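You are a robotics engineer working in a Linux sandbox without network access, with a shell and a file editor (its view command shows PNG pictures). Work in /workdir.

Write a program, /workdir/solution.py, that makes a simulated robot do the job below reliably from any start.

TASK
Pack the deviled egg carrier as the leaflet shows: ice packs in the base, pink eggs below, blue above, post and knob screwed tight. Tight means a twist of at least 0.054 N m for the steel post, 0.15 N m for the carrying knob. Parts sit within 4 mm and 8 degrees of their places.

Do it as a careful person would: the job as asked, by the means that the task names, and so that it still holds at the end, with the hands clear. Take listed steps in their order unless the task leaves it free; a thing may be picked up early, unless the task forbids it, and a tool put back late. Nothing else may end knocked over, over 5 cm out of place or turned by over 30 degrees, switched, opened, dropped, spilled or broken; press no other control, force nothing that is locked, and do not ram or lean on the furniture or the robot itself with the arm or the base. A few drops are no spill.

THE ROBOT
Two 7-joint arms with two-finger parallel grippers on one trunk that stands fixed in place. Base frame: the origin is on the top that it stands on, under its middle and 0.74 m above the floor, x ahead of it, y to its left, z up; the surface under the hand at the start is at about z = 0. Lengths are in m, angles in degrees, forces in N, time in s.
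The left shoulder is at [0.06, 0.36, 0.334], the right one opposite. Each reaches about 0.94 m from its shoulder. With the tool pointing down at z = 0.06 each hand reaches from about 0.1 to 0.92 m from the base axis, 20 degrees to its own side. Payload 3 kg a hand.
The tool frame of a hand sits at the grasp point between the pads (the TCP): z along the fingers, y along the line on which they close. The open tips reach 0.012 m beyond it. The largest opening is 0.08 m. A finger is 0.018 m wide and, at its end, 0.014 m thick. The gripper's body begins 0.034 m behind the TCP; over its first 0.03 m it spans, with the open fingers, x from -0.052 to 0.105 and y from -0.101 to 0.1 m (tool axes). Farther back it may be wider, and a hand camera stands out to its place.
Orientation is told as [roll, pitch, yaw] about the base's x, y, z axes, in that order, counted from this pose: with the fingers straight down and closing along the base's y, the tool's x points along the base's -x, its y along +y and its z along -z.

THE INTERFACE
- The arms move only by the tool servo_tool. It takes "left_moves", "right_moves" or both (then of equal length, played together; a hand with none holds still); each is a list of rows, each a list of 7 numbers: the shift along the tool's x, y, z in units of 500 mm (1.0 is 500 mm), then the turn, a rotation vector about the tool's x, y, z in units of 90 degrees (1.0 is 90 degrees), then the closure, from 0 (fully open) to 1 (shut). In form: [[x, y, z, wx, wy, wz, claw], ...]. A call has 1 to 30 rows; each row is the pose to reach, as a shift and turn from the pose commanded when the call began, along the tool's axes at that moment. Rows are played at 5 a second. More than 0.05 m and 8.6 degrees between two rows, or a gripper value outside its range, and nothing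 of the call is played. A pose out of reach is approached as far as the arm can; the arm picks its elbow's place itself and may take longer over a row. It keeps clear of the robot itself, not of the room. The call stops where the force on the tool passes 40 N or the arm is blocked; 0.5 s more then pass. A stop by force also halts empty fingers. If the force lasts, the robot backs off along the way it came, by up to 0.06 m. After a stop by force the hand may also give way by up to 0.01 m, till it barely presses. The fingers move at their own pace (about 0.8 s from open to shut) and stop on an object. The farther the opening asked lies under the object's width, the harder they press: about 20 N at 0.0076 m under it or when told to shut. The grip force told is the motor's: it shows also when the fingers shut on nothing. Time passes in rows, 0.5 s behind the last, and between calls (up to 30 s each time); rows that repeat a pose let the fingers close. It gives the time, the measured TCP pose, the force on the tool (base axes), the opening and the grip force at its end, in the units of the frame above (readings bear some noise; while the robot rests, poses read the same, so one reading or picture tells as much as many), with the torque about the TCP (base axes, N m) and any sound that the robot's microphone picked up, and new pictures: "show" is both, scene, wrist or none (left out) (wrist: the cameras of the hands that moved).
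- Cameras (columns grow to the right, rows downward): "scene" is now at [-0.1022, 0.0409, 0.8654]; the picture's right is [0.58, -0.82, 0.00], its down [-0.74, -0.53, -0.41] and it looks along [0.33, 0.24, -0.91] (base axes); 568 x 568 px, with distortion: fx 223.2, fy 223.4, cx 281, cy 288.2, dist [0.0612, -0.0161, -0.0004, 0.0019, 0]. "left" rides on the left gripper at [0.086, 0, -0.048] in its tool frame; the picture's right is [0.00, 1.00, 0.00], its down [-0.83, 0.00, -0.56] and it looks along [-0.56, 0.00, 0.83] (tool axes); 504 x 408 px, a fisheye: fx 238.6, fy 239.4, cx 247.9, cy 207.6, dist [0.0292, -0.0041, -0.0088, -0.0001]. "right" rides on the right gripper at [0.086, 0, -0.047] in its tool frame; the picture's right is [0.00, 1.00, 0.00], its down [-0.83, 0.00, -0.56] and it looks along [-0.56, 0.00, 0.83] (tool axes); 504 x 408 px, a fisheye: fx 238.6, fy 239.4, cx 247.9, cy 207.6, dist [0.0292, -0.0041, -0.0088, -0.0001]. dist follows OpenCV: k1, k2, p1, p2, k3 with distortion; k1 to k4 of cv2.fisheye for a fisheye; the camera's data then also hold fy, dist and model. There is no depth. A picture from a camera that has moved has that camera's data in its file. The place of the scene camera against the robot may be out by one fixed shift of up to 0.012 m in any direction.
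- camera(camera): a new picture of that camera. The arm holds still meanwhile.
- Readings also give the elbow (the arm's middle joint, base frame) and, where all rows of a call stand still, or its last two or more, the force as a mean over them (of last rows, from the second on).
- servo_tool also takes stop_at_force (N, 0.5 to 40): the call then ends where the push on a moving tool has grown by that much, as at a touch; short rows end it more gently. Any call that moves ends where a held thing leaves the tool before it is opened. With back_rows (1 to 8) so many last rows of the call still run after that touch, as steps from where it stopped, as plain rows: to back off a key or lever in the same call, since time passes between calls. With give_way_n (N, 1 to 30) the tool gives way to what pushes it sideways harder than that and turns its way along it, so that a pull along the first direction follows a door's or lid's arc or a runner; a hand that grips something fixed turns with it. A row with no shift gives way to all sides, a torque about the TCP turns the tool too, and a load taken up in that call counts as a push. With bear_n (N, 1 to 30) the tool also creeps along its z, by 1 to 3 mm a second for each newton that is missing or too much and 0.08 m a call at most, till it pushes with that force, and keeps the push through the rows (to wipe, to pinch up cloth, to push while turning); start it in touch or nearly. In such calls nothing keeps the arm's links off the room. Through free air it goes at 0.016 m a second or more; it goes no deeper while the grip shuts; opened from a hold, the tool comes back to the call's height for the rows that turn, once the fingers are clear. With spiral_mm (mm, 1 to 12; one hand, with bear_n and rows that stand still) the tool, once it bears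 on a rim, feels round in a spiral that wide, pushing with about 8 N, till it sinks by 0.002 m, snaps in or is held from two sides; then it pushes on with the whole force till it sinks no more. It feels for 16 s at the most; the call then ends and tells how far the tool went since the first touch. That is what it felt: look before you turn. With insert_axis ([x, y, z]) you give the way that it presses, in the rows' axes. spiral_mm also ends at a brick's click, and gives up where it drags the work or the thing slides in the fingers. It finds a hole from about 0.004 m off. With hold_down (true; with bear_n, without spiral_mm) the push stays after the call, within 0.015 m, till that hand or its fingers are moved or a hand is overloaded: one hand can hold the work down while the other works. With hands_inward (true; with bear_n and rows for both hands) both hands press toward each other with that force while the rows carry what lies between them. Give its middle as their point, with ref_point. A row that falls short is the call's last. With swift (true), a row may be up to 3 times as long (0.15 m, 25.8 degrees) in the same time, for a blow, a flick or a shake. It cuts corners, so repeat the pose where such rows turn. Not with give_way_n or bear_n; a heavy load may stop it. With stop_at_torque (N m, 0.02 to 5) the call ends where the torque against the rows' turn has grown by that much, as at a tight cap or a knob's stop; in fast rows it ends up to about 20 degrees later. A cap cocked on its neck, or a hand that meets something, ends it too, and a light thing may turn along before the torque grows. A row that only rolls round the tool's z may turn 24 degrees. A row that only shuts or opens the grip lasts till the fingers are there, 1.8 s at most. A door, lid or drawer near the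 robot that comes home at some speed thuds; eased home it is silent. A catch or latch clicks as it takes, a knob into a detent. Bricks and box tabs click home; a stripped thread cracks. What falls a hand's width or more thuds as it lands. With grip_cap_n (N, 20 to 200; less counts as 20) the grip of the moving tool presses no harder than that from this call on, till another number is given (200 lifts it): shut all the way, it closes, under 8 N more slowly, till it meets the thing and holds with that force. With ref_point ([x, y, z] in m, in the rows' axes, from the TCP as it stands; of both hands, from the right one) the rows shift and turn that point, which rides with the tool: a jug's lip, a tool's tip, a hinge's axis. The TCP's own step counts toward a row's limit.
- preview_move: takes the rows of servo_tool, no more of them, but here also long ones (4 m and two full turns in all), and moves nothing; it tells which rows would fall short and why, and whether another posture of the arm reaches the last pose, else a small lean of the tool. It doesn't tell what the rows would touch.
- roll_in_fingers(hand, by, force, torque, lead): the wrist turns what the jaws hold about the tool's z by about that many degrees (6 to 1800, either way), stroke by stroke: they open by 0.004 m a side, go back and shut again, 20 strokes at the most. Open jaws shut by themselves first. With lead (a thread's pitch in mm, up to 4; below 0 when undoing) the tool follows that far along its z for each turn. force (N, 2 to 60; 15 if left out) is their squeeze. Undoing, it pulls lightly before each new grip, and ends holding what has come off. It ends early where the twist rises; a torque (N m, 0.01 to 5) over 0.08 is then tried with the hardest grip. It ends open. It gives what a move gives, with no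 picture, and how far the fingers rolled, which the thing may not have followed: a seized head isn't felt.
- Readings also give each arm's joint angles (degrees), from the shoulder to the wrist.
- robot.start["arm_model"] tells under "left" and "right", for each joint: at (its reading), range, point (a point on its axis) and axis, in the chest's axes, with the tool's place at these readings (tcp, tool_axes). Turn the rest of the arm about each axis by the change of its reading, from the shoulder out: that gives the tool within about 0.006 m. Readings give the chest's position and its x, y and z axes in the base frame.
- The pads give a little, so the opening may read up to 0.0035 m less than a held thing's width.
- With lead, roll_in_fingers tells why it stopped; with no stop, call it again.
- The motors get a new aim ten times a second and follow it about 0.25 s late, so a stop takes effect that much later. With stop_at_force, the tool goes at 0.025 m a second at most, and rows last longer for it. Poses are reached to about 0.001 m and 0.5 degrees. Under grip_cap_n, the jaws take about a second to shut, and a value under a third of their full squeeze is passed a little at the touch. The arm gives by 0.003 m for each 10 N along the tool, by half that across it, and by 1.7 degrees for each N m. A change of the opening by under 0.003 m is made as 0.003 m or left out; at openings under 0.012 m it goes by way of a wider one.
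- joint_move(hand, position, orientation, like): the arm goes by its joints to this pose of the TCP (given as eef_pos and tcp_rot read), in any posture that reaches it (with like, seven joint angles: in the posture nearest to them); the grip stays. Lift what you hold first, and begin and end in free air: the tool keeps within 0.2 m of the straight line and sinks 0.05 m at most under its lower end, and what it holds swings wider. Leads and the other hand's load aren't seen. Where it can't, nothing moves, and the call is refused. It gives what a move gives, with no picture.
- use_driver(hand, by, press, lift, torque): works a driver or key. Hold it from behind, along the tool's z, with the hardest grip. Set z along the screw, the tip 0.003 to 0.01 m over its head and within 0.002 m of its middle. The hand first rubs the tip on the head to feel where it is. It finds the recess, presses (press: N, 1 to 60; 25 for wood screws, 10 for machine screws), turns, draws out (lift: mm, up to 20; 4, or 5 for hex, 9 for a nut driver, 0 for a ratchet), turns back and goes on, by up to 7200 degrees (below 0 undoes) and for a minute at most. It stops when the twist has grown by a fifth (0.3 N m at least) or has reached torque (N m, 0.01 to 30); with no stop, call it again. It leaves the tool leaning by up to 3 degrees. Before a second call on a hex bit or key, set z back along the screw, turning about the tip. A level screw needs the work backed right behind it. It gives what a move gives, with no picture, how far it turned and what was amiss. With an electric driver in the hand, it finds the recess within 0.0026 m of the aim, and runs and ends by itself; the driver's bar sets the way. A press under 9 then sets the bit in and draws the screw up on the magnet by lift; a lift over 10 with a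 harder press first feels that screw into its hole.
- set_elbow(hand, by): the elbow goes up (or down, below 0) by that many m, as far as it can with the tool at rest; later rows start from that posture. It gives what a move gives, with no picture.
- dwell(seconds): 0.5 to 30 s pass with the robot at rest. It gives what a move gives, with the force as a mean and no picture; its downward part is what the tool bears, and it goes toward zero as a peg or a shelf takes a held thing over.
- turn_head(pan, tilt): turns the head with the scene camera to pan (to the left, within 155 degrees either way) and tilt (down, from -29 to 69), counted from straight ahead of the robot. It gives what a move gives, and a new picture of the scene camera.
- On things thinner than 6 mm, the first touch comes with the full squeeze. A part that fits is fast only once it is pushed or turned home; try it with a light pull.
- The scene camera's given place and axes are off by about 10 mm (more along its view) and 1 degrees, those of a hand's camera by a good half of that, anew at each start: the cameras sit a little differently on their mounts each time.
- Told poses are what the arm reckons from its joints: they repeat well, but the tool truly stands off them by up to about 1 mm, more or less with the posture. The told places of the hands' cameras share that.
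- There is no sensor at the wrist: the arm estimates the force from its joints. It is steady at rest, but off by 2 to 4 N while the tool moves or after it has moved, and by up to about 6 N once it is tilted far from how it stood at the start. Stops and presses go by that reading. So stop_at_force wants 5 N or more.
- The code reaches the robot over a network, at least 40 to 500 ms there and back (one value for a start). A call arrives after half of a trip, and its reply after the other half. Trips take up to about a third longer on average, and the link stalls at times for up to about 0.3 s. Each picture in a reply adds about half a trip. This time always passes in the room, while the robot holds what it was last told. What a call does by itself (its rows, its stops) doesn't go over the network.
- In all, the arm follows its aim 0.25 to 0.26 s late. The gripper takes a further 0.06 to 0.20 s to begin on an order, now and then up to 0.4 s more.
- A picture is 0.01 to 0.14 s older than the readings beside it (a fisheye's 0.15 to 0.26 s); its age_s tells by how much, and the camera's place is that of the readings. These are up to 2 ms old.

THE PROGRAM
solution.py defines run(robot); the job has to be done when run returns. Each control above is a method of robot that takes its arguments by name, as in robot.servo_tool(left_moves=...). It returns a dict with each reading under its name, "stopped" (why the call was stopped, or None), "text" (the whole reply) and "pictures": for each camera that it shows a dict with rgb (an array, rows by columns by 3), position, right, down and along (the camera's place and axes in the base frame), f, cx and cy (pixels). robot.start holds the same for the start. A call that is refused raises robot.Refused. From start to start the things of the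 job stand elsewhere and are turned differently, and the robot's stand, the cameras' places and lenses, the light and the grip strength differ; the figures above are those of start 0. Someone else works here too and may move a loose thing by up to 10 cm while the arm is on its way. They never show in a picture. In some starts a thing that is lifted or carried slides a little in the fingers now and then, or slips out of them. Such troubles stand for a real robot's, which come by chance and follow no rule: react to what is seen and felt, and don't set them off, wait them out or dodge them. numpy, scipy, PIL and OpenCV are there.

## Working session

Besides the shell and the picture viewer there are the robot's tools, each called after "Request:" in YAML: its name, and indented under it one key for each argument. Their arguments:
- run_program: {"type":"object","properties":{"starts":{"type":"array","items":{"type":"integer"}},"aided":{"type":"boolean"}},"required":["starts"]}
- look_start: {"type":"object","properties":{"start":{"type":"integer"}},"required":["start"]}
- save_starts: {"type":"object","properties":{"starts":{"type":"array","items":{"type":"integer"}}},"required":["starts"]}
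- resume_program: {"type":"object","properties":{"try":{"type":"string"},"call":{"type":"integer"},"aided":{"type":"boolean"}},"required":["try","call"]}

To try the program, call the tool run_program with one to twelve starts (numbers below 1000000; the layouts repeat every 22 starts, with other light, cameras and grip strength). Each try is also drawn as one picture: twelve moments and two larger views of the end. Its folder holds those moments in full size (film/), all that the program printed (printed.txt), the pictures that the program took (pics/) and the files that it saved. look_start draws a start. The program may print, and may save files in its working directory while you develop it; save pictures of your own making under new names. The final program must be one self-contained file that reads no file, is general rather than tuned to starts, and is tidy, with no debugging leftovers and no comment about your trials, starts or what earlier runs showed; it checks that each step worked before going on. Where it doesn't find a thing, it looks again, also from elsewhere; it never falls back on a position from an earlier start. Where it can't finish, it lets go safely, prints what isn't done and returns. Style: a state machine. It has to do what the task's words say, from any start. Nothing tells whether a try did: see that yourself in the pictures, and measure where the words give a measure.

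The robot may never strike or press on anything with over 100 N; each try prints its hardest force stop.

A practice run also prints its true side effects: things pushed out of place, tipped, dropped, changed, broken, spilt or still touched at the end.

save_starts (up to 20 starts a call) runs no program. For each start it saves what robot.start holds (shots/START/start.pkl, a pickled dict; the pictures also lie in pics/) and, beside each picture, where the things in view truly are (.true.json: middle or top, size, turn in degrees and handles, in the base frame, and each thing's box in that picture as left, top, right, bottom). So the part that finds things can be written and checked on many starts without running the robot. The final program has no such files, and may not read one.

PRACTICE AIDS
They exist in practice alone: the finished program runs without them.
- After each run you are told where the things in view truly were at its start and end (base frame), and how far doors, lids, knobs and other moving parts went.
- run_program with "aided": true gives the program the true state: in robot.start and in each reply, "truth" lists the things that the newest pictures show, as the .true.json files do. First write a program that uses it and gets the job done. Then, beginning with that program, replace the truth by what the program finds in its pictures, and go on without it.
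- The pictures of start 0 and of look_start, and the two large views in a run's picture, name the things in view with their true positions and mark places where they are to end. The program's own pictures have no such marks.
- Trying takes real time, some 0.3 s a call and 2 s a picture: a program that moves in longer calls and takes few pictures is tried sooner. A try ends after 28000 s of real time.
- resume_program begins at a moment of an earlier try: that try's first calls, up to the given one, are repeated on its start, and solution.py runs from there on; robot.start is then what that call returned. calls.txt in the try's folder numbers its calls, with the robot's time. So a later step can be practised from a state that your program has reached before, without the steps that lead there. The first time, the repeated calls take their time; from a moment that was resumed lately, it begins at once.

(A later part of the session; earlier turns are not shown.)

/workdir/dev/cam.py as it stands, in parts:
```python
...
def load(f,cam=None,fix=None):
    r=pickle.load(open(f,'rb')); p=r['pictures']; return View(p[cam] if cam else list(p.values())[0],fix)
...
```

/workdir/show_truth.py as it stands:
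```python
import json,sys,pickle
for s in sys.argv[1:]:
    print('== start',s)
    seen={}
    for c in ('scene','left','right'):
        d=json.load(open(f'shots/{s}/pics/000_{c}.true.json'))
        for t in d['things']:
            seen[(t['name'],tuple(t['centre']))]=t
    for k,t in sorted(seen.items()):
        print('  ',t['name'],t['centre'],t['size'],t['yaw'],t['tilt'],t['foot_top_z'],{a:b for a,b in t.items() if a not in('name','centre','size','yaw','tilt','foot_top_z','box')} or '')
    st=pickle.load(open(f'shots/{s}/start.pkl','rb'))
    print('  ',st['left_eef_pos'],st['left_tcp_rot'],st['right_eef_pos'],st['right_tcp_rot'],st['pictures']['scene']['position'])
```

View /workdir/v/a.png

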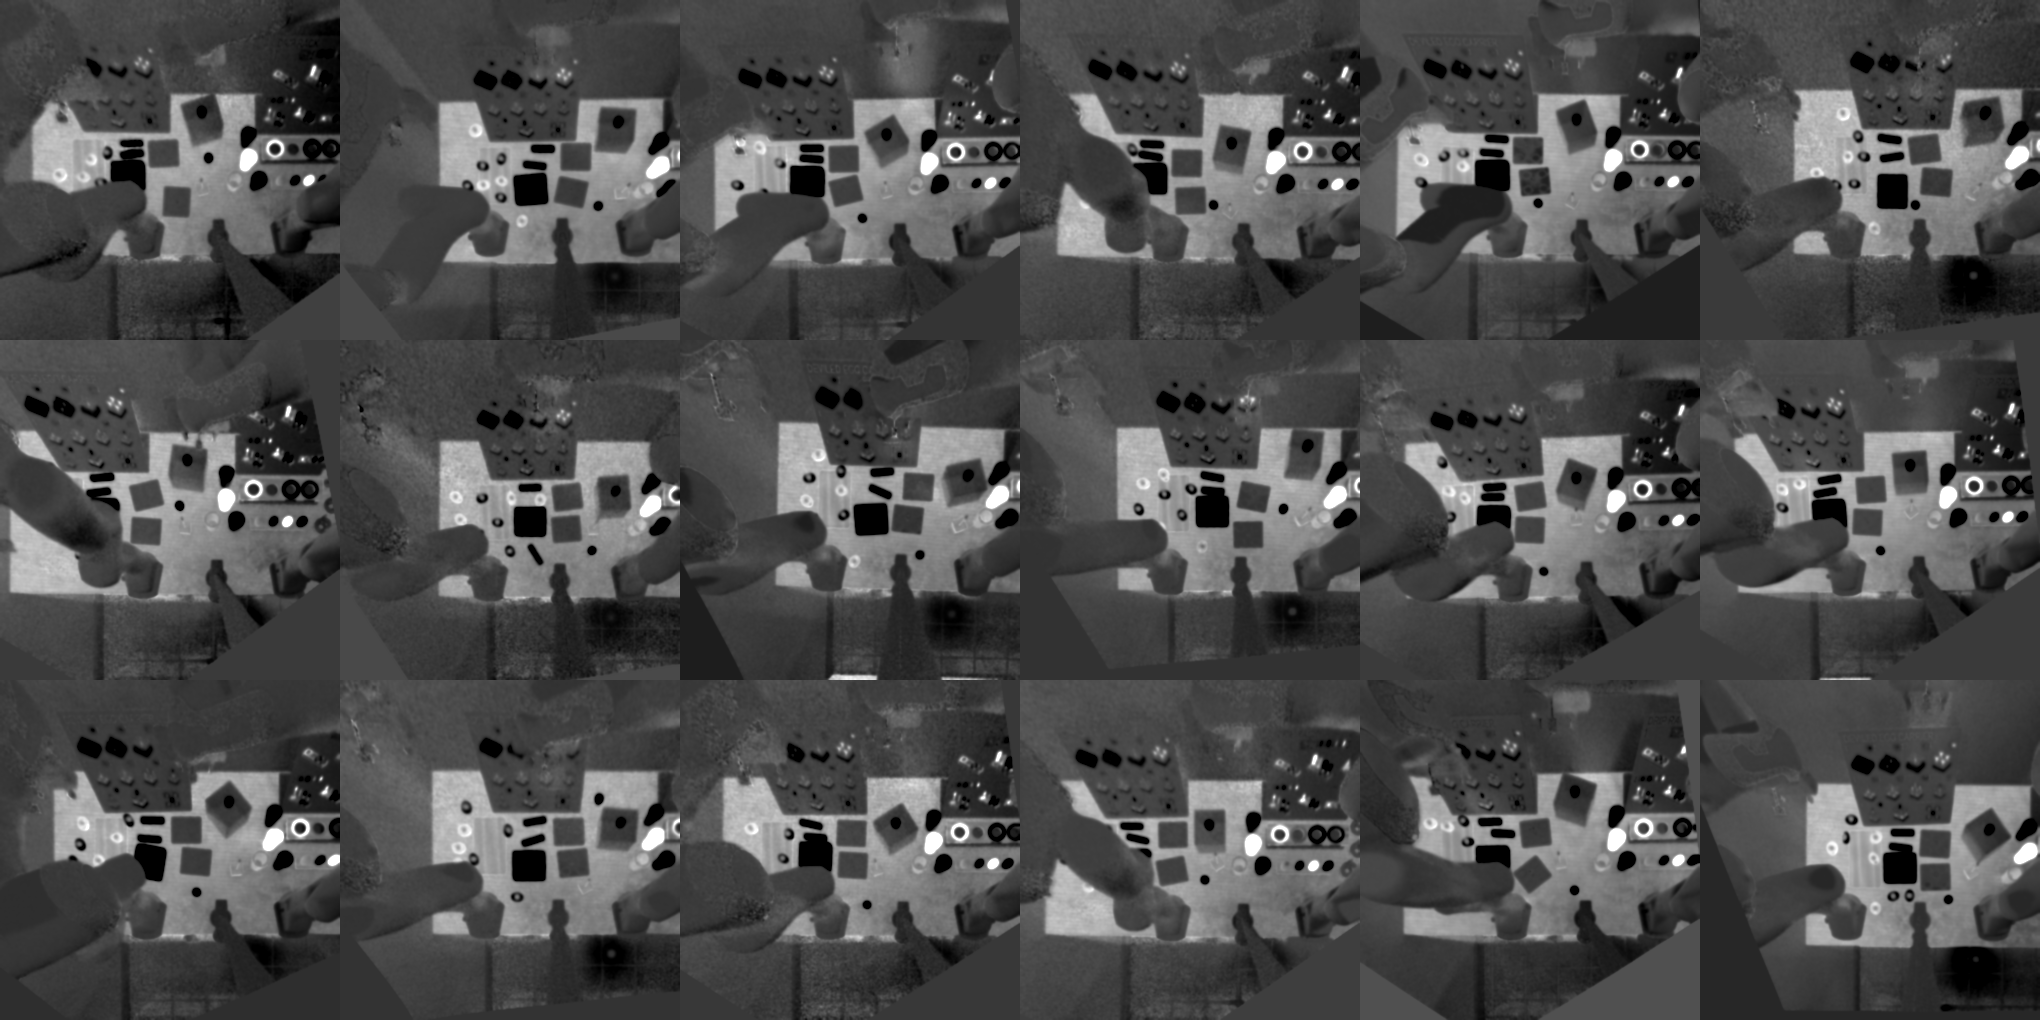

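```bash
cd /workdir && ls && ls src dev runs && cat src/a_arm.py
```

```text
dev
pics
runs
shots
show_truth.py
solution.py
src
start0
up.py
v
dev:
ba0.py
cam.py
fix0.pkl
kin.py
kin_part.py
lay.py
p1.py
p10.py
p11.py
p12.py
p13.py
p14.py
p15.py
p2.py
p3.py
p4.py
p5.py
p6.py
p7.py
p8.py
p9.py
plib.py

runs:
003_start1
004_start0
005_start0
006_start0
007_start18
008_start0
009_start0
010_start0
011_start18
012_start7
013_start7
014_start7
015_start7
016_start7
017_start7
018_start7
019_start7
020_start7
021_start7
022_start7
023_start7

src:
a_arm.py
"""Packs the deviled egg carrier: ice packs, lower tray, pink eggs, post, upper tray, blue eggs, cover, knob.

Lengths are in metres and angles in degrees unless a name says otherwise. Poses are 4 x 4 matrices in the base frame.
"""
import itertools

import cv2
import numpy as np
from scipy.optimize import least_squares
from scipy.spatial.transform import Rotation

HANDS = ('left', 'right')
OTHER = {'left': 'right', 'right': 'left'}


# ---------------------------------------------------------------------------------------------------------------------
# Poses
# ---------------------------------------------------------------------------------------------------------------------

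def spin(axis, radians):
    """Rotation matrices about one coordinate axis, for any array of angles."""
    cos, sin = np.cos(radians), np.sin(radians)
    a, b = (axis + 1) % 3, (axis + 2) % 3
    out = np.zeros(np.shape(radians) + (3, 3))
    out[..., axis, axis] = 1
    out[..., a, a] = out[..., b, b] = cos
    out[..., a, b], out[..., b, a] = -sin, sin
    return out


def pose(x=0., y=0., z=0., yaw=0., pitch=0., roll=0.):
    out = np.eye(4)
    out[:3, :3] = spin(2, np.radians(yaw)) @ spin(1, np.radians(pitch)) @ spin(0, np.radians(roll))
    out[:3, 3] = x, y, z
    return out


DOWN = np.diag([-1., 1., -1., 1.])


def shifted(frame, by):
    out = frame.copy()
    out[..., :3, 3] += by
    return out


def carried(frame, points):
    return points @ np.swapaxes(frame[..., :3, :3], -1, -2) + frame[..., None, :3, 3]


def yaw_of(frame):
    return float(np.degrees(np.arctan2(frame[1, 0], frame[0, 0])))


def tilt_of(frame):
    return float(np.degrees(np.arccos(min(1., abs(frame[2, 2])))))


def wrapped(angle, period=360.):
    return (angle + period / 2) % period - period / 2


def apart(a, b):
    return float(np.hypot(*(a[:2, 3] - b[:2, 3])))


def turn_between(a, b):
    return float(np.degrees(Rotation.from_matrix(a[:3, :3].T @ b[:3, :3]).magnitude()))


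def between(a, b, shares):
    """Poses on the straight way from a to b."""
    shares = np.asarray(shares, float)[:, None]
    turn = Rotation.from_matrix(a[:3, :3].T @ b[:3, :3]).as_rotvec()
    out = np.tile(np.eye(4), (len(shares), 1, 1))
    out[:, :3, :3] = a[:3, :3] @ Rotation.from_rotvec(shares * turn).as_matrix()
    out[:, :3, 3] = a[:3, 3] + shares * (b[:3, 3] - a[:3, 3])
    return out


# ---------------------------------------------------------------------------------------------------------------------
# The arms: kinematics and shape
# ---------------------------------------------------------------------------------------------------------------------

SHOULDER = {'left': np.array([.06, .36, .334]), 'right': np.array([.06, -.36, .334])}
JOINT_SIGN = {'left': np.array([-1., 1, -1, 1, -1, 1, -1]), 'right': np.ones(7)}
JOINT_LOW = np.array([-164., -99, -164, 6, -164, -33, -209])
JOINT_HIGH = np.array([164., 99, 164, 174, 164, 179, 119])
JOINT_SPARE = np.array([10., 6, 10, 3, 5, 4, 14])
LINK = np.array([[0, 0, 0], [0, 0, 0], [0, 0, .316], [.0825, 0, 0], [-.0825, 0, .384], [0, 0, 0], [-.088, 0, 0]])
TOOL_LENGTH = .207


def link_frames(hand, joints):
    """Frames of the seven links and of the tool, for any array of postures."""
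    angles = np.radians(np.asarray(joints, float) * JOINT_SIGN[hand])
    frames = np.zeros(angles.shape[:-1] + (8, 4, 4))
    frames[..., 3, 3] = 1
    axes, place = np.eye(3), SHOULDER[hand]
    for j in range(7):
        place = place + axes @ LINK[j]
        axes = axes @ spin(1 if j % 2 else 2, angles[..., j])
        frames[..., j, :3, :3], frames[..., j, :3, 3] = axes, place
    frames[..., 7, :3, :3], frames[..., 7, :3, 3] = axes, place + axes[..., 2] * TOOL_LENGTH
    return frames


def tool_at(hand, joints):
    return link_frames(hand, joints)[..., 7, :, :]


def postures(hand, tool, last_joint=None):
    """All postures that reach a tool pose with room to the joint limits, in closed form over the last joint."""
    if last_joint is None:
        last_joint = np.arange(JOINT_LOW[6] + JOINT_SPARE[6], JOINT_HIGH[6] - JOINT_SPARE[6], 3.)
    a7 = np.radians(last_joint * JOINT_SIGN[hand][6])
    wrist_axes = tool[:3, :3] @ spin(2, -a7)
    reach = tool[:3, 3] - tool[:3, 2] * TOOL_LENGTH - wrist_axes @ LINK[6] - SHOULDER[hand]
    upper, fore = np.linalg.norm(LINK[2] + LINK[3]), np.linalg.norm(LINK[4])
    bend = np.arctan2(LINK[3, 0], LINK[2, 2]) + np.arctan2(LINK[3, 0], LINK[4, 2])
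    found = []
    with np.errstate(invalid='ignore'):
        a4 = np.pi + bend - np.arccos((upper ** 2 + fore ** 2 - (reach ** 2).sum(1)) / (2 * upper * fore))
        in_fore = (LINK[2] + LINK[3]) @ spin(1, a4) + LINK[4]
        in_wrist = np.einsum('nji,nj->ni', wrist_axes, reach)
        side = np.sign(in_fore[:, 0])
        for flip in (1, -1):
            a6 = (np.arctan2(-in_wrist[:, 0], in_wrist[:, 2])
                  + flip * np.arccos(in_fore[:, 2] / np.hypot(in_wrist[:, 0], in_wrist[:, 2])))
            turned = np.einsum('nij,nj->ni', spin(1, a6), in_wrist)
            a5 = np.arctan2(-turned[:, 1] * side, turned[:, 0] * side)
            axes = wrist_axes @ spin(1, -a6) @ spin(2, -a5) @ spin(1, -a4)
            for lean in (1, -1):
                a1 = np.arctan2(lean * axes[:, 1, 2], lean * axes[:, 0, 2])
                a2 = lean * np.arccos(np.clip(axes[:, 2, 2], -1, 1))
                a3 = np.arctan2(lean * axes[:, 2, 1], -lean * axes[:, 2, 0])
                found.append(np.stack([a1, a2, a3, a4, a5, a6, a7], 1))
        joints = np.degrees(np.vstack(found)) * JOINT_SIGN[hand]
        joints[:, 5] = (joints[:, 5] + 90) % 360 - 90
        return joints[((joints >= JOINT_LOW + JOINT_SPARE) & (joints <= JOINT_HIGH - JOINT_SPARE)).all(1)]


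def strain(joints):
    """How awkward postures are: 0 for an upright, unwound arm that is far from its limits."""
    joints = np.asarray(joints)
    room = np.minimum(joints - JOINT_LOW, JOINT_HIGH - joints) / JOINT_SPARE
    return ((np.abs(joints[..., 2]) + np.abs(joints[..., 4])) / 100 + np.abs(joints[..., 6]) / 600
            + (np.clip(2.5 - room, 0, None) ** 2).sum(-1) / 4)


def balls(start, end, count, radius):
    return np.column_stack([np.linspace(start, end, count), np.full(count, radius)])


LINK_BALLS = {
    1: np.vstack([balls((0, -.075, 0), (0, .075, 0), 3, .06), balls((0, 0, .07), (0, 0, .19), 3, .06)]),
    2: np.vstack([balls((0, 0, -.09), (0, 0, -.04), 2, .06), balls((.04, .04, -.025), (.0825, .07, 0), 2, .062)]),
    3: np.vstack([balls((0, 0, 0), (0, -.07, 0), 2, .062), balls((-.05, -.035, .035), (-.0825, 0, .11), 3, .06)]),
    4: np.vstack([balls((0, 0, -.22), (0, .04, -.17), 2, .056), balls((0, .075, -.13), (0, .09, -.06), 3, .036),
                  balls((0, .02, 0), (0, .082, 0), 2, .053)]),
    5: np.vstack([balls((-.04, 0, 0), (-.088, 0, .02), 2, .053), balls((-.088, 0, -.04), (-.088, 0, 0), 2, .05)]),
}
HAND_BALLS = np.vstack([
    balls((-.009, -.09, -.047), (-.009, .09, -.047), 13, .012), balls((.009, -.09, -.047), (.009, .09, -.047), 13, .012),
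    balls((0, -.073, -.072), (0, .073, -.072), 7, .031), balls((0, -.073, -.098), (0, .073, -.098), 5, .031),
    balls((-.04, -.007, -.056), (-.04, .007, -.056), 2, .013), balls((-.035, 0, -.075), (.05, 0, -.09), 4, .02),
    balls((.085, 0, -.062), (.097, 0, -.068), 2, .017), balls((.075, 0, -.085), (.095, 0, -.085), 2, .018),
    balls((0, 0, -.135), (0, 0, -.135), 1, .046), balls((0, .05, -.135), (0, .072, -.135), 2, .026)])


def finger_balls(opening):
    one = np.vstack([balls((-.003, .007, .005), (.003, .007, .005), 2, .0072),
                     balls((-.003, .007, -.005), (.003, .007, -.005), 2, .0072),
                     balls((0, .011, -.014), (0, .017, -.026), 2, .0105)]) + (0, opening / 2, 0, 0)
    return np.vstack([one, one * (1, -1, 1, 1)])


def placed_balls(frame, shape):
    centres = carried(frame, shape[:, :3])
    return np.concatenate([centres, np.broadcast_to(shape[:, 3:], centres.shape[:-1] + (1,))], -1)


def arm_balls(frames, links=tuple(LINK_BALLS)):
    return np.concatenate([placed_balls(frames[..., link, :, :], LINK_BALLS[link]) for link in links], -2)


def ball_gap(these, those):
    gaps = np.linalg.norm(these[..., :, None, :3] - those[..., None, :, :3], axis=-1)
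    return (gaps - these[..., :, None, 3] - those[..., None, :, 3]).min((-1, -2))
```

```bash
cd /workdir && cat dev/plib.py dev/cam.py dev/ba0.py dev/lay.py && cat up.py
```

```text
import numpy as np, cv2, pickle, time, os
from scipy.spatial.transform import Rotation as Rot
R0=np.diag([-1.,1.,-1.])
def rpy(r,p,y): return Rot.from_euler('xyz',[r,p,y],degrees=True).as_matrix()@R0
def down(y): return rpy(0,0,y)
class Rig:
    def __init__(s,robot):
        s.r=robot; s.last=robot.start; s.claw={'left':0.,'right':0.}; s.n=0
        for h in s.claw:
            if s.last[h+'_grip_force']>2: s.claw[h]=1.
            else: s.claw[h]=float(np.clip(1-s.last[h+'_gripper_width']/.08,0,1))
    def pose(s,h): return np.array(s.last[h+'_eef_pos'],float), rpy(*s.last[h+'_tcp_rot'])
    def call(s,name,**k):
        r=getattr(s.r,name)(**k); s.last={**s.last,**r}; return s.last
    def rows(s,h,way,step=.04,turn=8.):
        p0,Ra=s.pose(h); p,R=p0,Ra; out=[]
        for q,Q in way:
            q=np.array(q,float)
            rv=Rot.from_matrix(R.T@Q).as_rotvec()
            n=max(1,int(np.ceil(np.linalg.norm(q-p)/step)),int(np.ceil(np.degrees(np.linalg.norm(rv))/turn)))
            for i in range(1,n+1):
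                out.append((p+(q-p)*i/n,R@Rot.from_rotvec(rv*i/n).as_matrix()))
            p,R=q,Q
        return out
    def go(s,h,p,R,step=.04,turn=8.,claw=None,hold=1,**k):
        if claw is not None: s.claw[h]=claw
        pts=s.rows(h,[(p,R)],step,turn); pts+= [pts[-1]]*hold
        while pts:
            p0,Ra=s.pose(h); n=20 if len(pts)>22 else len(pts)
            rows=[list(Ra.T@(q-p0)/.5)+list(Rot.from_matrix(Ra.T@Q).as_rotvec()/(np.pi/2))+[s.claw[h]] for q,Q in pts[:n]]
            pts=pts[n:]
            s.call('servo_tool',**{h+'_moves':[[float(x) for x in r] for r in rows]},**k)
            if s.last['stopped']: print('STOP',s.last['stopped']); break
        e=s.pose(h)[0]-p
        if np.linalg.norm(e)>.003: print('short',h,p,e)
        return s.last
    def grip(s,h,c,**k):
        s.claw[h]=c
        return s.call('servo_tool',**{h+'_moves':[[0,0,0,0,0,0,c]]},**k)
    def snap(s,cam,tag):
        r=s.call('camera',camera=cam)
        pickle.dump(r,open(f'{tag}.pkl','wb'))
        cv2.imwrite(f'{tag}.png',r['pictures'][cam]['rgb'][...,::-1])
        return r
    def view(s,h,target,dist,yaw,pitch=0,tag='x'):
        R=down(yaw)@Rot.from_euler('y',pitch,degrees=True).as_matrix()
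        c=np.array(target)-R@np.array([-.56,0,.83])*dist
        p=c-R@np.array([.086,0,-.048])
        s.go(h,p,R)
        return s.snap(h,tag)
def st(g,h,tag=''):
    l=g.last; print(tag,l['time'],l[h+'_eef_pos'],l[h+'_tcp_rot'],'F',l[h+'_ft_force'],'M',l[h+'_moment'],'w',l[h+'_gripper_width'],l[h+'_grip_force'],'|',l['stopped'],'|',[x for x in l['text'].split('\n') if not x.startswith(('left_','right_','chest','head','time','left joints','right joints','taken'))])
def tr(r,name):
    for t in r['truth']:
        if name in t['name']: print('   T',t['name'],t['centre'],t['yaw'],t['tilt'],t['foot_top_z'])
def W(w): return 1-w/.08
def off(c,yaw,x,y):
    a=np.radians(yaw); return np.array([c[0]+x*np.cos(a)-y*np.sin(a),c[1]+x*np.sin(a)+y*np.cos(a)])
def torpy(R): return [float(x) for x in Rot.from_matrix(R@R0).as_euler('xyz',degrees=True)]
def jm(g,h,q,like=True):
    P,F=fk(h,q); t=time.time(); t0=g.last['time']
    try:
        g.call('joint_move',hand=h,position=[float(x) for x in P[-1]],orientation=torpy(F[-1]),like=[float(x) for x in q])
        l=g.last
        print('jm',np.round(q,1),'->',l[h+'_joint angles'],'err',np.round(g.pose(h)[0]-P[-1],4),'dt',round(l['time']-t0,1),'real',round(time.time()-t,1),l['stopped'],[x for x in l['text'].split('\n') if not x.startswith(('left_','right_','chest','head','time','left joints','right joints','taken'))])
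        return True
    except g.r.Refused as e:
        print('jm REFUSED',np.round(q,1),e); return False
def near(h,p,R,q0,margin=2):
    Q=ik(h,np.array(p,float),R,1,margin); return Q[np.argmin(((Q-np.array(q0))**2).sum(1))]
def prev(g,h,way):
    p0,Ra=g.pose(h)
    rows=[[float(x) for x in list(Ra.T@(np.array(q)-p0)/.5)+list(Rot.from_matrix(Ra.T@Q).as_rotvec()/(np.pi/2))+[g.claw[h]]] for q,Q in way]
    r=g.r.preview_move(**{h+'_moves':rows}); print('  preview:',r['text']); return r
def plan(h,p,R,q7=None):
    Q=ik(h,np.array(p,float),R,.5,2); c=Q[:,2]**2+Q[:,4]**2; return Q[np.argmin(c)]
def Ry(a): return Rot.from_euler('y',a,degrees=True).as_matrix()
def Rx(a): return Rot.from_euler('x',a,degrees=True).as_matrix()
np.set_printoptions(precision=3,suppress=True,linewidth=200)
def trn(r,p):
    t=min(r['truth'],key=lambda t:np.hypot(t['centre'][0]-p[0],t['centre'][1]-p[1])); print('   T',t['name'],t['centre'],t['size'],t['yaw'],t['tilt'],t['foot_top_z']); return t
def find(r,name,p=None):
    L=[t for t in r['truth'] if name in t['name']]
    t=min(L,key=lambda t:np.hypot(t['centre'][0]-p[0],t['centre'][1]-p[1])) if p is not None else L[0]
    return np.array(t['centre']),t['yaw']
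def st(g,h,tag=''):
    l=g.last; print(tag,l['time'],l[h+'_eef_pos'],l[h+'_tcp_rot'],'F',l[h+'_ft_force'],'M',l[h+'_moment'],'w',l[h+'_gripper_width'],l[h+'_grip_force'],[x[:110] for x in l['text'].split('\n') if not x.startswith(('left_','right_','chest','head','time','left joints','right joints','taken','hardest','stops so','right joints','left joints'))])
def yaws(r): print('   yaws',[(t['name'][-4:],t['yaw'],t['foot_top_z'][0]) for t in r['truth'] if any(k in t['name'] for k in('knob','base','post'))])
import numpy as np, cv2, pickle
from scipy.spatial.transform import Rotation as Rot
class View:
    def __init__(s,pic,fix=None):
        s.pic=pic; s.rgb=np.asarray(pic['rgb']); s.p0=np.array(pic['position'],float)
        s.R0=Rot.from_matrix(np.array([pic['right'],pic['down'],pic['along']],float).T).as_matrix()
        s.f=np.array([pic['f'],pic['fy']]); s.c=np.array([pic['cx'],pic['cy']]); s.k=np.array(pic['dist'],float); s.fish=pic['model']=='fisheye'
        s.set(np.zeros(6) if fix is None else fix)
    def set(s,fix):
        s.p=s.p0+s.R0@fix[:3]; s.R=s.R0@Rot.from_rotvec(fix[3:]).as_matrix()
    def project(s,P):
        X=(np.asarray(P,float)-s.p)@s.R; k=s.k
        if s.fish:
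            r=np.hypot(X[...,0],X[...,1])+1e-12; t=np.arctan2(r,X[...,2]); t2=np.minimum(t,1.45)**2
            return X[...,:2]*(t*(1+t2*(k[0]+t2*(k[1]+t2*(k[2]+t2*k[3]))))/r)[...,None]*s.f+s.c
        x,y=X[...,0]/X[...,2],X[...,1]/X[...,2]; r2=x*x+y*y; g=1+r2*(k[0]+r2*(k[1]+r2*k[4]))
        return np.stack([x*g+2*k[2]*x*y+k[3]*(r2+2*x*x),y*g+k[2]*(r2+2*y*y)+2*k[3]*x*y],-1)*s.f+s.c
    def ray(s,uv):
        d=(np.asarray(uv,float)-s.c)/s.f; k=s.k
        if s.fish:
            td=np.linalg.norm(d,axis=-1)+1e-12; t=td.copy()
            for _ in range(8):
                t2=t*t; t=td/(1+t2*(k[0]+t2*(k[1]+t2*(k[2]+t2*k[3]))))
            X=np.concatenate([d*(np.sin(t)/td)[...,None],np.cos(t)[...,None]],-1)
        else:
            u=cv2.undistortPoints(d.reshape(-1,1,2),np.eye(3),k).reshape(d.shape); X=np.concatenate([u,np.ones(d.shape[:-1]+(1,))],-1); X/=np.linalg.norm(X,axis=-1,keepdims=True)
        return X@s.R.T
    def on(s,uv,z=0.):
        r=s.ray(uv); return s.p+r*((z-s.p[2])/r[...,2])[...,None]
def load(f,cam=None,fix=None):
    r=pickle.load(open(f,'rb')); p=r['pictures']; return View(p[cam] if cam else list(p.values())[0],fix)
def ortho(v,c,yaw,z,half,res):
    n=int(2*half/res); g=(np.arange(n)-(n-1)/2)*res; a=np.radians(yaw)
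    X,Y=np.meshgrid(g,-g); P=np.stack([c[0]+X*np.cos(a)-Y*np.sin(a),c[1]+X*np.sin(a)+Y*np.cos(a),np.full_like(X,z)],-1)
    uv=v.project(P).astype(np.float32); return cv2.remap(v.rgb,uv[...,0],uv[...,1],cv2.INTER_CUBIC)
def grid(im,half,res,step=.01):
    im=im.copy(); n=im.shape[0]
    for k in range(-int(half/step),int(half/step)+1):
        u=int(round((n-1)/2+k*step/res))
        for j in range(-int(half/step),int(half/step)+1):
            w=int(round((n-1)/2+j*step/res)); cv2.circle(im,(u,w),2 if k%5==0 and j%5==0 else 1,(255,0,0),-1)
    return im
def sheet(ims,out,cols=2):
    h=max(i.shape[0] for i in ims); w=max(i.shape[1] for i in ims); cols=min(cols,len(ims)); rows=-(-len(ims)//cols)
    o=np.zeros((h*rows,w*cols,3),np.uint8)
    for k,i in enumerate(ims): o[k//cols*h:k//cols*h+i.shape[0],k%cols*w:k%cols*w+i.shape[1]]=i
    cv2.imwrite(out,o[...,::-1])
import sys; sys.path.insert(0,'dev')
from cam import *
from scipy.optimize import least_squares
import itertools
np.set_printoptions(precision=4,suppress=True,linewidth=150)
R='runs/005_start0/'
def calib(names):
    V=[load(R+n+'.pkl') for n in names]
    sift=cv2.SIFT_create(contrastThreshold=.015,enable_precise_upscale=True); F=[]
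    for v in V:
        m=np.zeros(v.rgb.shape[:2],np.uint8); cv2.circle(m,(248,207),250,255,-1); m[280:,:180]=0; m[280:,325:]=0
        k,d=sift.detectAndCompute(cv2.cvtColor(v.rgb,cv2.COLOR_RGB2GRAY),m); F.append((np.array([x.pt for x in k]),d,np.array([x.size for x in k])))
    M=[]
    for i,j in itertools.combinations(range(len(V)),2):
        mm=[a for a,b in cv2.BFMatcher().knnMatch(F[i][1],F[j][1],k=2) if a.distance<.7*b.distance and F[i][2][a.queryIdx]<8]
        if len(mm)>4: M.append((i,j,F[i][0][[a.queryIdx for a in mm]],F[j][0][[a.trainIdx for a in mm]]))
    def res(x):
        for v in V: v.set(x)
        o=[]
        for i,j,a,b in M:
            ra,rb=V[i].ray(a),V[j].ray(b); t=V[j].p-V[i].p
            o.append((np.cross(ra,rb)@t)/np.sqrt((np.cross(ra,t)**2).sum(1)+(np.cross(rb,t)**2).sum(1))*240)
        return np.concatenate(o)
    x=np.zeros(6)
    for s in (4,2,1,.5,.3): x=least_squares(res,x,loss='cauchy',f_scale=s,x_scale=.01).x
    r=res(x); print(len(r),(abs(r)<.5).sum(),np.median(abs(r)),x[:3]*1000,np.degrees(x[3:])); return x
xl=calib('leaf1 leaf2 base1 base2 base3 ice1 tray1 tray2 egg0 egg1 egg2'.split())
calib('leaf1 base1 base3 tray1 tray2 egg0 egg2'.split())
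xr=calib('post1 post2 post3 knob0 knob1 knob2 cover1 cover2 cover3'.split())
pickle.dump((xl,xr),open('dev/fix0.pkl','wb'))
v=load('shots/0/start.pkl','left',xl)
print('corner',v.on([417,261]), 'leaflet',v.on([503-371/2.5,407-503/2.5]),v.on([503-932/2.5,407-507/2.5]),'wall',v.on([503-55/2.5,407-830/2.5]))
import json,pickle,numpy as np
def layout(s):
    seen={}
    for c in ('scene','left','right'):
        d=json.load(open(f'/workdir/shots/{s}/pics/000_{c}.true.json'))
        for t in d['things']: seen[(t['name'],tuple(t['centre']))]=t
    return list(seen.values())
if __name__=='__main__':
    for s in range(22):
        L=layout(s); o=[]
        for key,n in (('base','B'),('ice','I'),('tray','T'),('post','P'),('knob','K'),('cover','C')):
            o.append(n+' '+' '.join(f"({t['centre'][0]*1000:.0f},{t['centre'][1]*1000:.0f}"+(f",{t['yaw']:.0f})" if n in 'BITC' else ')') for t in L if key in t['name']))
        print(s,' '.join(o),'eggs',sum('deviled' in t['name'] for t in L), sorted({t['name'] for t in L if not any(k in t['name'] for k in('base','ice','tray','post','knob','cover','deviled'))}))
import sys,cv2,numpy as np
# up.py out scale [crop x0 y0 x1 y1] files...
a=sys.argv[1:]
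out=a[0]; s=float(a[1]); a=a[2:]
crop=None; rot=False; cols=2
while a[0] in('crop','rot','cols'):
    if a[0]=='crop': crop=list(map(int,a[1:5])); a=a[5:]
    elif a[0]=='rot': rot=True; a=a[1:]
    else: cols=int(a[1]); a=a[2:]
ims=[]
for f in a:
    im=cv2.imread(f)
    if crop: im=im[crop[1]:crop[3],crop[0]:crop[2]]
    if rot: im=im[::-1,::-1]
    ims.append(cv2.resize(im,None,fx=s,fy=s,interpolation=cv2.INTER_CUBIC))
h=max(i.shape[0] for i in ims); w=max(i.shape[1] for i in ims)
cols=min(cols,len(ims)); rows=-(-len(ims)//cols)
o=np.zeros((h*rows,w*cols,3),np.uint8)
for k,i in enumerate(ims):
    o[k//cols*h:k//cols*h+i.shape[0],k%cols*w:k%cols*w+i.shape[1]]=i
cv2.imwrite(out,o)
```

View /workdir/start0/pics/000_scene.png

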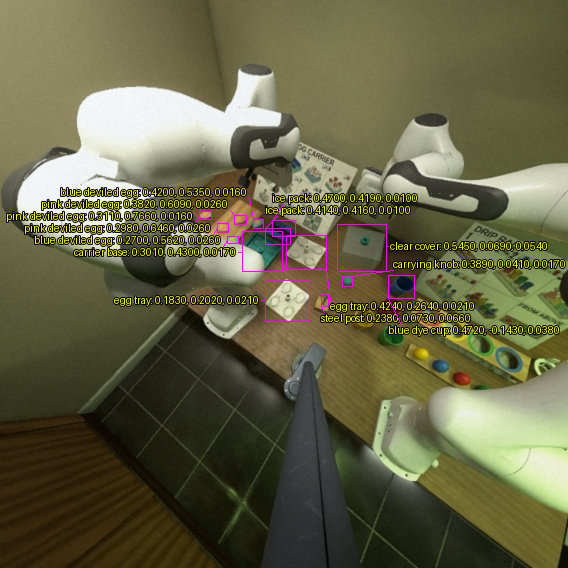

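```bash
cd /workdir && python3 dev/lay.py && python3 show_truth.py 0 && python3 -c "
import pickle
r=pickle.load(open('shots/7/start.pkl','rb'))
for k,v in r.items():
    if k=='pictures':
        for c,p in v.items(): print(c,{a:(b if a!='rgb' else b.shape) for a,b in p.items()})
    elif k not in('text','arm_model'): print(k,v)
"
```

```text
0 B (301,430,-89) I (414,416,-83) (470,419,-90) T (183,202,-4) (424,264,-88) P (238,73) K (389,41) C (545,69,107) eggs 7 ['blue dye cup']
1 B (226,150,-86) I (349,133,-97) (428,93,-92) T (221,-45,-103) (393,-68,-91) P (209,-282) K (146,-173) C (485,-242,-94) eggs 8 []
2 B (301,440,-91) I (419,423,-95) (472,421,-91) T (262,260,-77) (421,267,-90) P (245,60) K (118,176) C (467,51,119) eggs 8 []
3 B (297,445,-90) I (413,447,-98) (470,442,-93) T (201,255,-88) (384,275,-90) P (146,62) K (175,141) C (417,56,168) eggs 8 []
4 B (299,429,-89) I (416,439,-94) (485,416,-93) T (280,229,-84) (435,265,-90) P (177,43) K (167,208) C (514,27,-159) eggs 8 []
5 B (220,128,179) I (389,133,98) (476,143,81) T (274,-80,-95) (432,-23,-82) P (212,-252) K (156,20) C (524,-279,99) eggs 8 []
6 B (307,550,-90) I (418,572,-82) (489,556,-85) T (234,347,-94) (410,344,-76) P (244,151) K (350,178) C (509,131,82) eggs 8 []
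7 B (297,145,-90) I (136,121,32) (475,148,-88) T (270,-36,-86) (434,-41,-83) P (263,-170) K (154,-162) C (403,-255,-176) eggs 8 []
8 B (253,146,-85) I (393,109,-112) (487,101,-84) T (268,-29,-95) (428,-77,-92) P (237,-275) K (91,-91) C (421,-282,-75) eggs 8 []
9 B (304,137,-89) I (410,137,-94) (479,139,80) T (202,-37,-89) (388,-63,-101) P (274,-296) K (320,-206) C (555,-290,-5) eggs 8 []
10 B (300,445,-92) I (423,454,-90) (474,445,-88) T (259,274,-94) (427,269,-83) P (297,41) K (46,203) C (443,37,-22) eggs 8 []
11 B (301,431,-88) I (416,456,-80) (481,433,-81) T (271,251,-94) (434,231,-87) P (312,30) K (122,185) C (479,33,93) eggs 7 ['leaflet']
12 B (267,340,-10) I (386,341,-95) (476,326,-91) T (281,119,-95) (435,165,-90) P (234,-78) K (125,114) C (497,-35,39) eggs 8 []
13 B (249,138,-90) I (376,120,-73) (468,112,-80) T (272,-74,-84) (424,-53,-88) P (151,-129) K (568,-197) C (406,-271,-95) eggs 8 []
14 B (307,429,-92) I (412,435,-94) (476,458,-102) T (276,249,-93) (438,257,-92) P (248,125) K (72,173) C (424,35,123) eggs 8 []
15 B (286,542,-92) I (413,533,-102) (478,564,-90) T (256,360,-78) (441,358,-88) P (286,127) K (205,189) C (426,159,1) eggs 8 []
16 B (283,443,-89) I (421,399,-93) (480,463,-89) T (224,257,-52) (428,241,-84) P (273,117) K (138,49) C (547,46,-109) eggs 6 ['leaflet', 'serving board']
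17 B (250,96,-89) I (356,95,-96) (427,86,-90) T (217,-75,-88) (380,-72,-93) P (236,-246) K (102,-136) C (391,-300,-145) eggs 8 []
18 B (297,145,-90) I (407,127,-86) (476,160,-97) T (287,-19,-91) (435,-35,-90) P (195,-267) K (325,-229) C (503,-257,87) eggs 8 []
19 B (275,463,91) I (390,453,-86) (488,409,-74) T (234,243,32) (436,244,-106) P (275,89) K (89,134) C (447,42,-23) eggs 8 []
20 B (271,558,-91) I (414,527,-103) (474,545,-88) T (238,329,-73) (412,338,-93) P (274,192) K (235,116) C (429,138,95) eggs 8 []
21 B (257,92,-86) I (368,108,-91) (433,101,-92) T (186,-79,-85) (372,-91,-85) P (144,-213) K (488,-201) C (345,-307,-80) eggs 8 []
== start 0
   blue deviled egg [0.144, 0.465, 0.016] [0.054, 0.041, 0.031] -64.0 0 [0.0, 0.031] 
   blue deviled egg [0.168, 0.662, 0.016] [0.054, 0.041, 0.031] -176.0 0 [0.0, 0.031] 
   blue deviled egg [0.27, 0.562, 0.026] [0.054, 0.041, 0.031] 85.0 0 [0.01, 0.041] 
   blue deviled egg [0.42, 0.535, 0.016] [0.054, 0.041, 0.031] 173.0 0 [0.0, 0.031] 
   blue dye cup [0.472, -0.143, 0.038] [0.068, 0.068, 0.075] -90.0 0 [0.0, 0.075] 
   carrier base [0.301, 0.43, 0.017] [0.15, 0.134, 0.034] -89.0 0 [0.0, 0.034] 
   carrying knob [0.389, 0.041, 0.017] [0.038, 0.038, 0.033] 161.0 0 [0.0, 0.033] 
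   clear cover [0.545, 0.069, 0.054] [0.158, 0.142, 0.107] 107.0 0 [0.0, 0.107] 
   egg tray [0.183, 0.202, 0.021] [0.142, 0.126, 0.042] -4.0 0 [0.0, 0.042] 
   egg tray [0.424, 0.264, 0.021] [0.142, 0.126, 0.042] -88.0 0 [0.0, 0.042] 
   ice pack [0.414, 0.416, 0.01] [0.114, 0.03, 0.02] -83.0 0 [0.0, 0.02] 
   ice pack [0.47, 0.419, 0.01] [0.114, 0.03, 0.02] -90.0 0 [0.0, 0.02] 
   pink deviled egg [0.298, 0.646, 0.026] [0.054, 0.041, 0.031] 96.0 0 [0.01, 0.041] 
   pink deviled egg [0.311, 0.766, 0.016] [0.054, 0.041, 0.031] -42.0 0 [0.0, 0.031] 
   pink deviled egg [0.382, 0.609, 0.026] [0.054, 0.041, 0.031] 149.0 0 [0.01, 0.041] 
   steel post [0.238, 0.073, 0.066] [0.012, 0.012, 0.123] -78.0 0 [0.004, 0.127] 
   [0.3773, 0.441, 0.3182] [0.0, 0.0, -0.1] [0.5627, 0.0826, 0.2511] [0.0, -0.1, 0.0] [-0.1022  0.0409  0.8654]
stopped None
time 0.0
left_eef_pos [0.4369, 0.5167, 0.3515]
left_tcp_rot [0.0, 0.0, 0.0]
left_ft_force [0.0, 0.0, 0.0]
left_moment [0.0, 0.0, 0.0]
left_gripper_width 0.08
left_grip_force 0.0
left_joint angles [-21.9, -25.4, -0.6, 141.7, -0.3, 63.6, -22.3]
left_elbow [0.0031, 0.338, 0.655]
right_eef_pos [0.5549, 0.0721, 0.3229]
right_tcp_rot [-0.1, 0.1, 0.0]
right_ft_force [0.0, 0.0, 0.0]
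right_moment [0.0, 0.0, 0.0]
right_gripper_width 0.08
right_grip_force 0.0
right_joint angles [37.7, 19.6, 4.0, 93.4, -1.5, 67.1, 42.0]
right_elbow [0.202, -0.243, 0.6041]
chest position [0.0002, 0.0002, 0.334]
chest axes [[1.0, -0.0002, 0.0], [0.0002, 1.0, 0.0], [0.0, 0.0, 1.0]]
head pan, tilt [8.0, 65.7]
scene {'position': array([-0.0898,  0.0099,  0.8656]), 'right': array([ 0.1388, -0.9903,  0.    ]), 'down': array([-0.9027, -0.1265, -0.4113]), 'along': array([ 0.4073,  0.0571, -0.9115]), 'f': 227.1, 'cx': 281.0, 'cy': 288.2, 'fy': 227.3, 'dist': array([ 0.0612, -0.0161, -0.0004,  0.0019,  0.    ]), 'model': 'radial', 'age_s': 0.041, 'rgb': (568, 568, 3)}
right {'position': array([0.4691, 0.0722, 0.3706]), 'right': array([ 7.0e-04,  1.0e+00, -2.9e-03]), 'down': array([0.8282, 0.0011, 0.5605]), 'along': array([ 0.5605, -0.0028, -0.8282]), 'f': 238.6, 'cx': 247.9, 'cy': 207.6, 'fy': 239.4, 'dist': array([ 0.0292, -0.0041, -0.0088, -0.0001]), 'model': 'fisheye', 'age_s': 0.193, 'rgb': (408, 504, 3)}
left {'position': array([0.3507, 0.5166, 0.3991]), 'right': array([ 3.0e-04,  1.0e+00, -1.6e-03]), 'down': array([8.273e-01, 6.000e-04, 5.617e-01]), 'along': array([ 0.5617, -0.0015, -0.8273]), 'f': 238.6, 'cx': 247.9, 'cy': 207.6, 'fy': 239.4, 'dist': array([ 0.0292, -0.0041, -0.0088, -0.0001]), 'model': 'fisheye', 'age_s': 0.206, 'rgb': (408, 504, 3)}
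```

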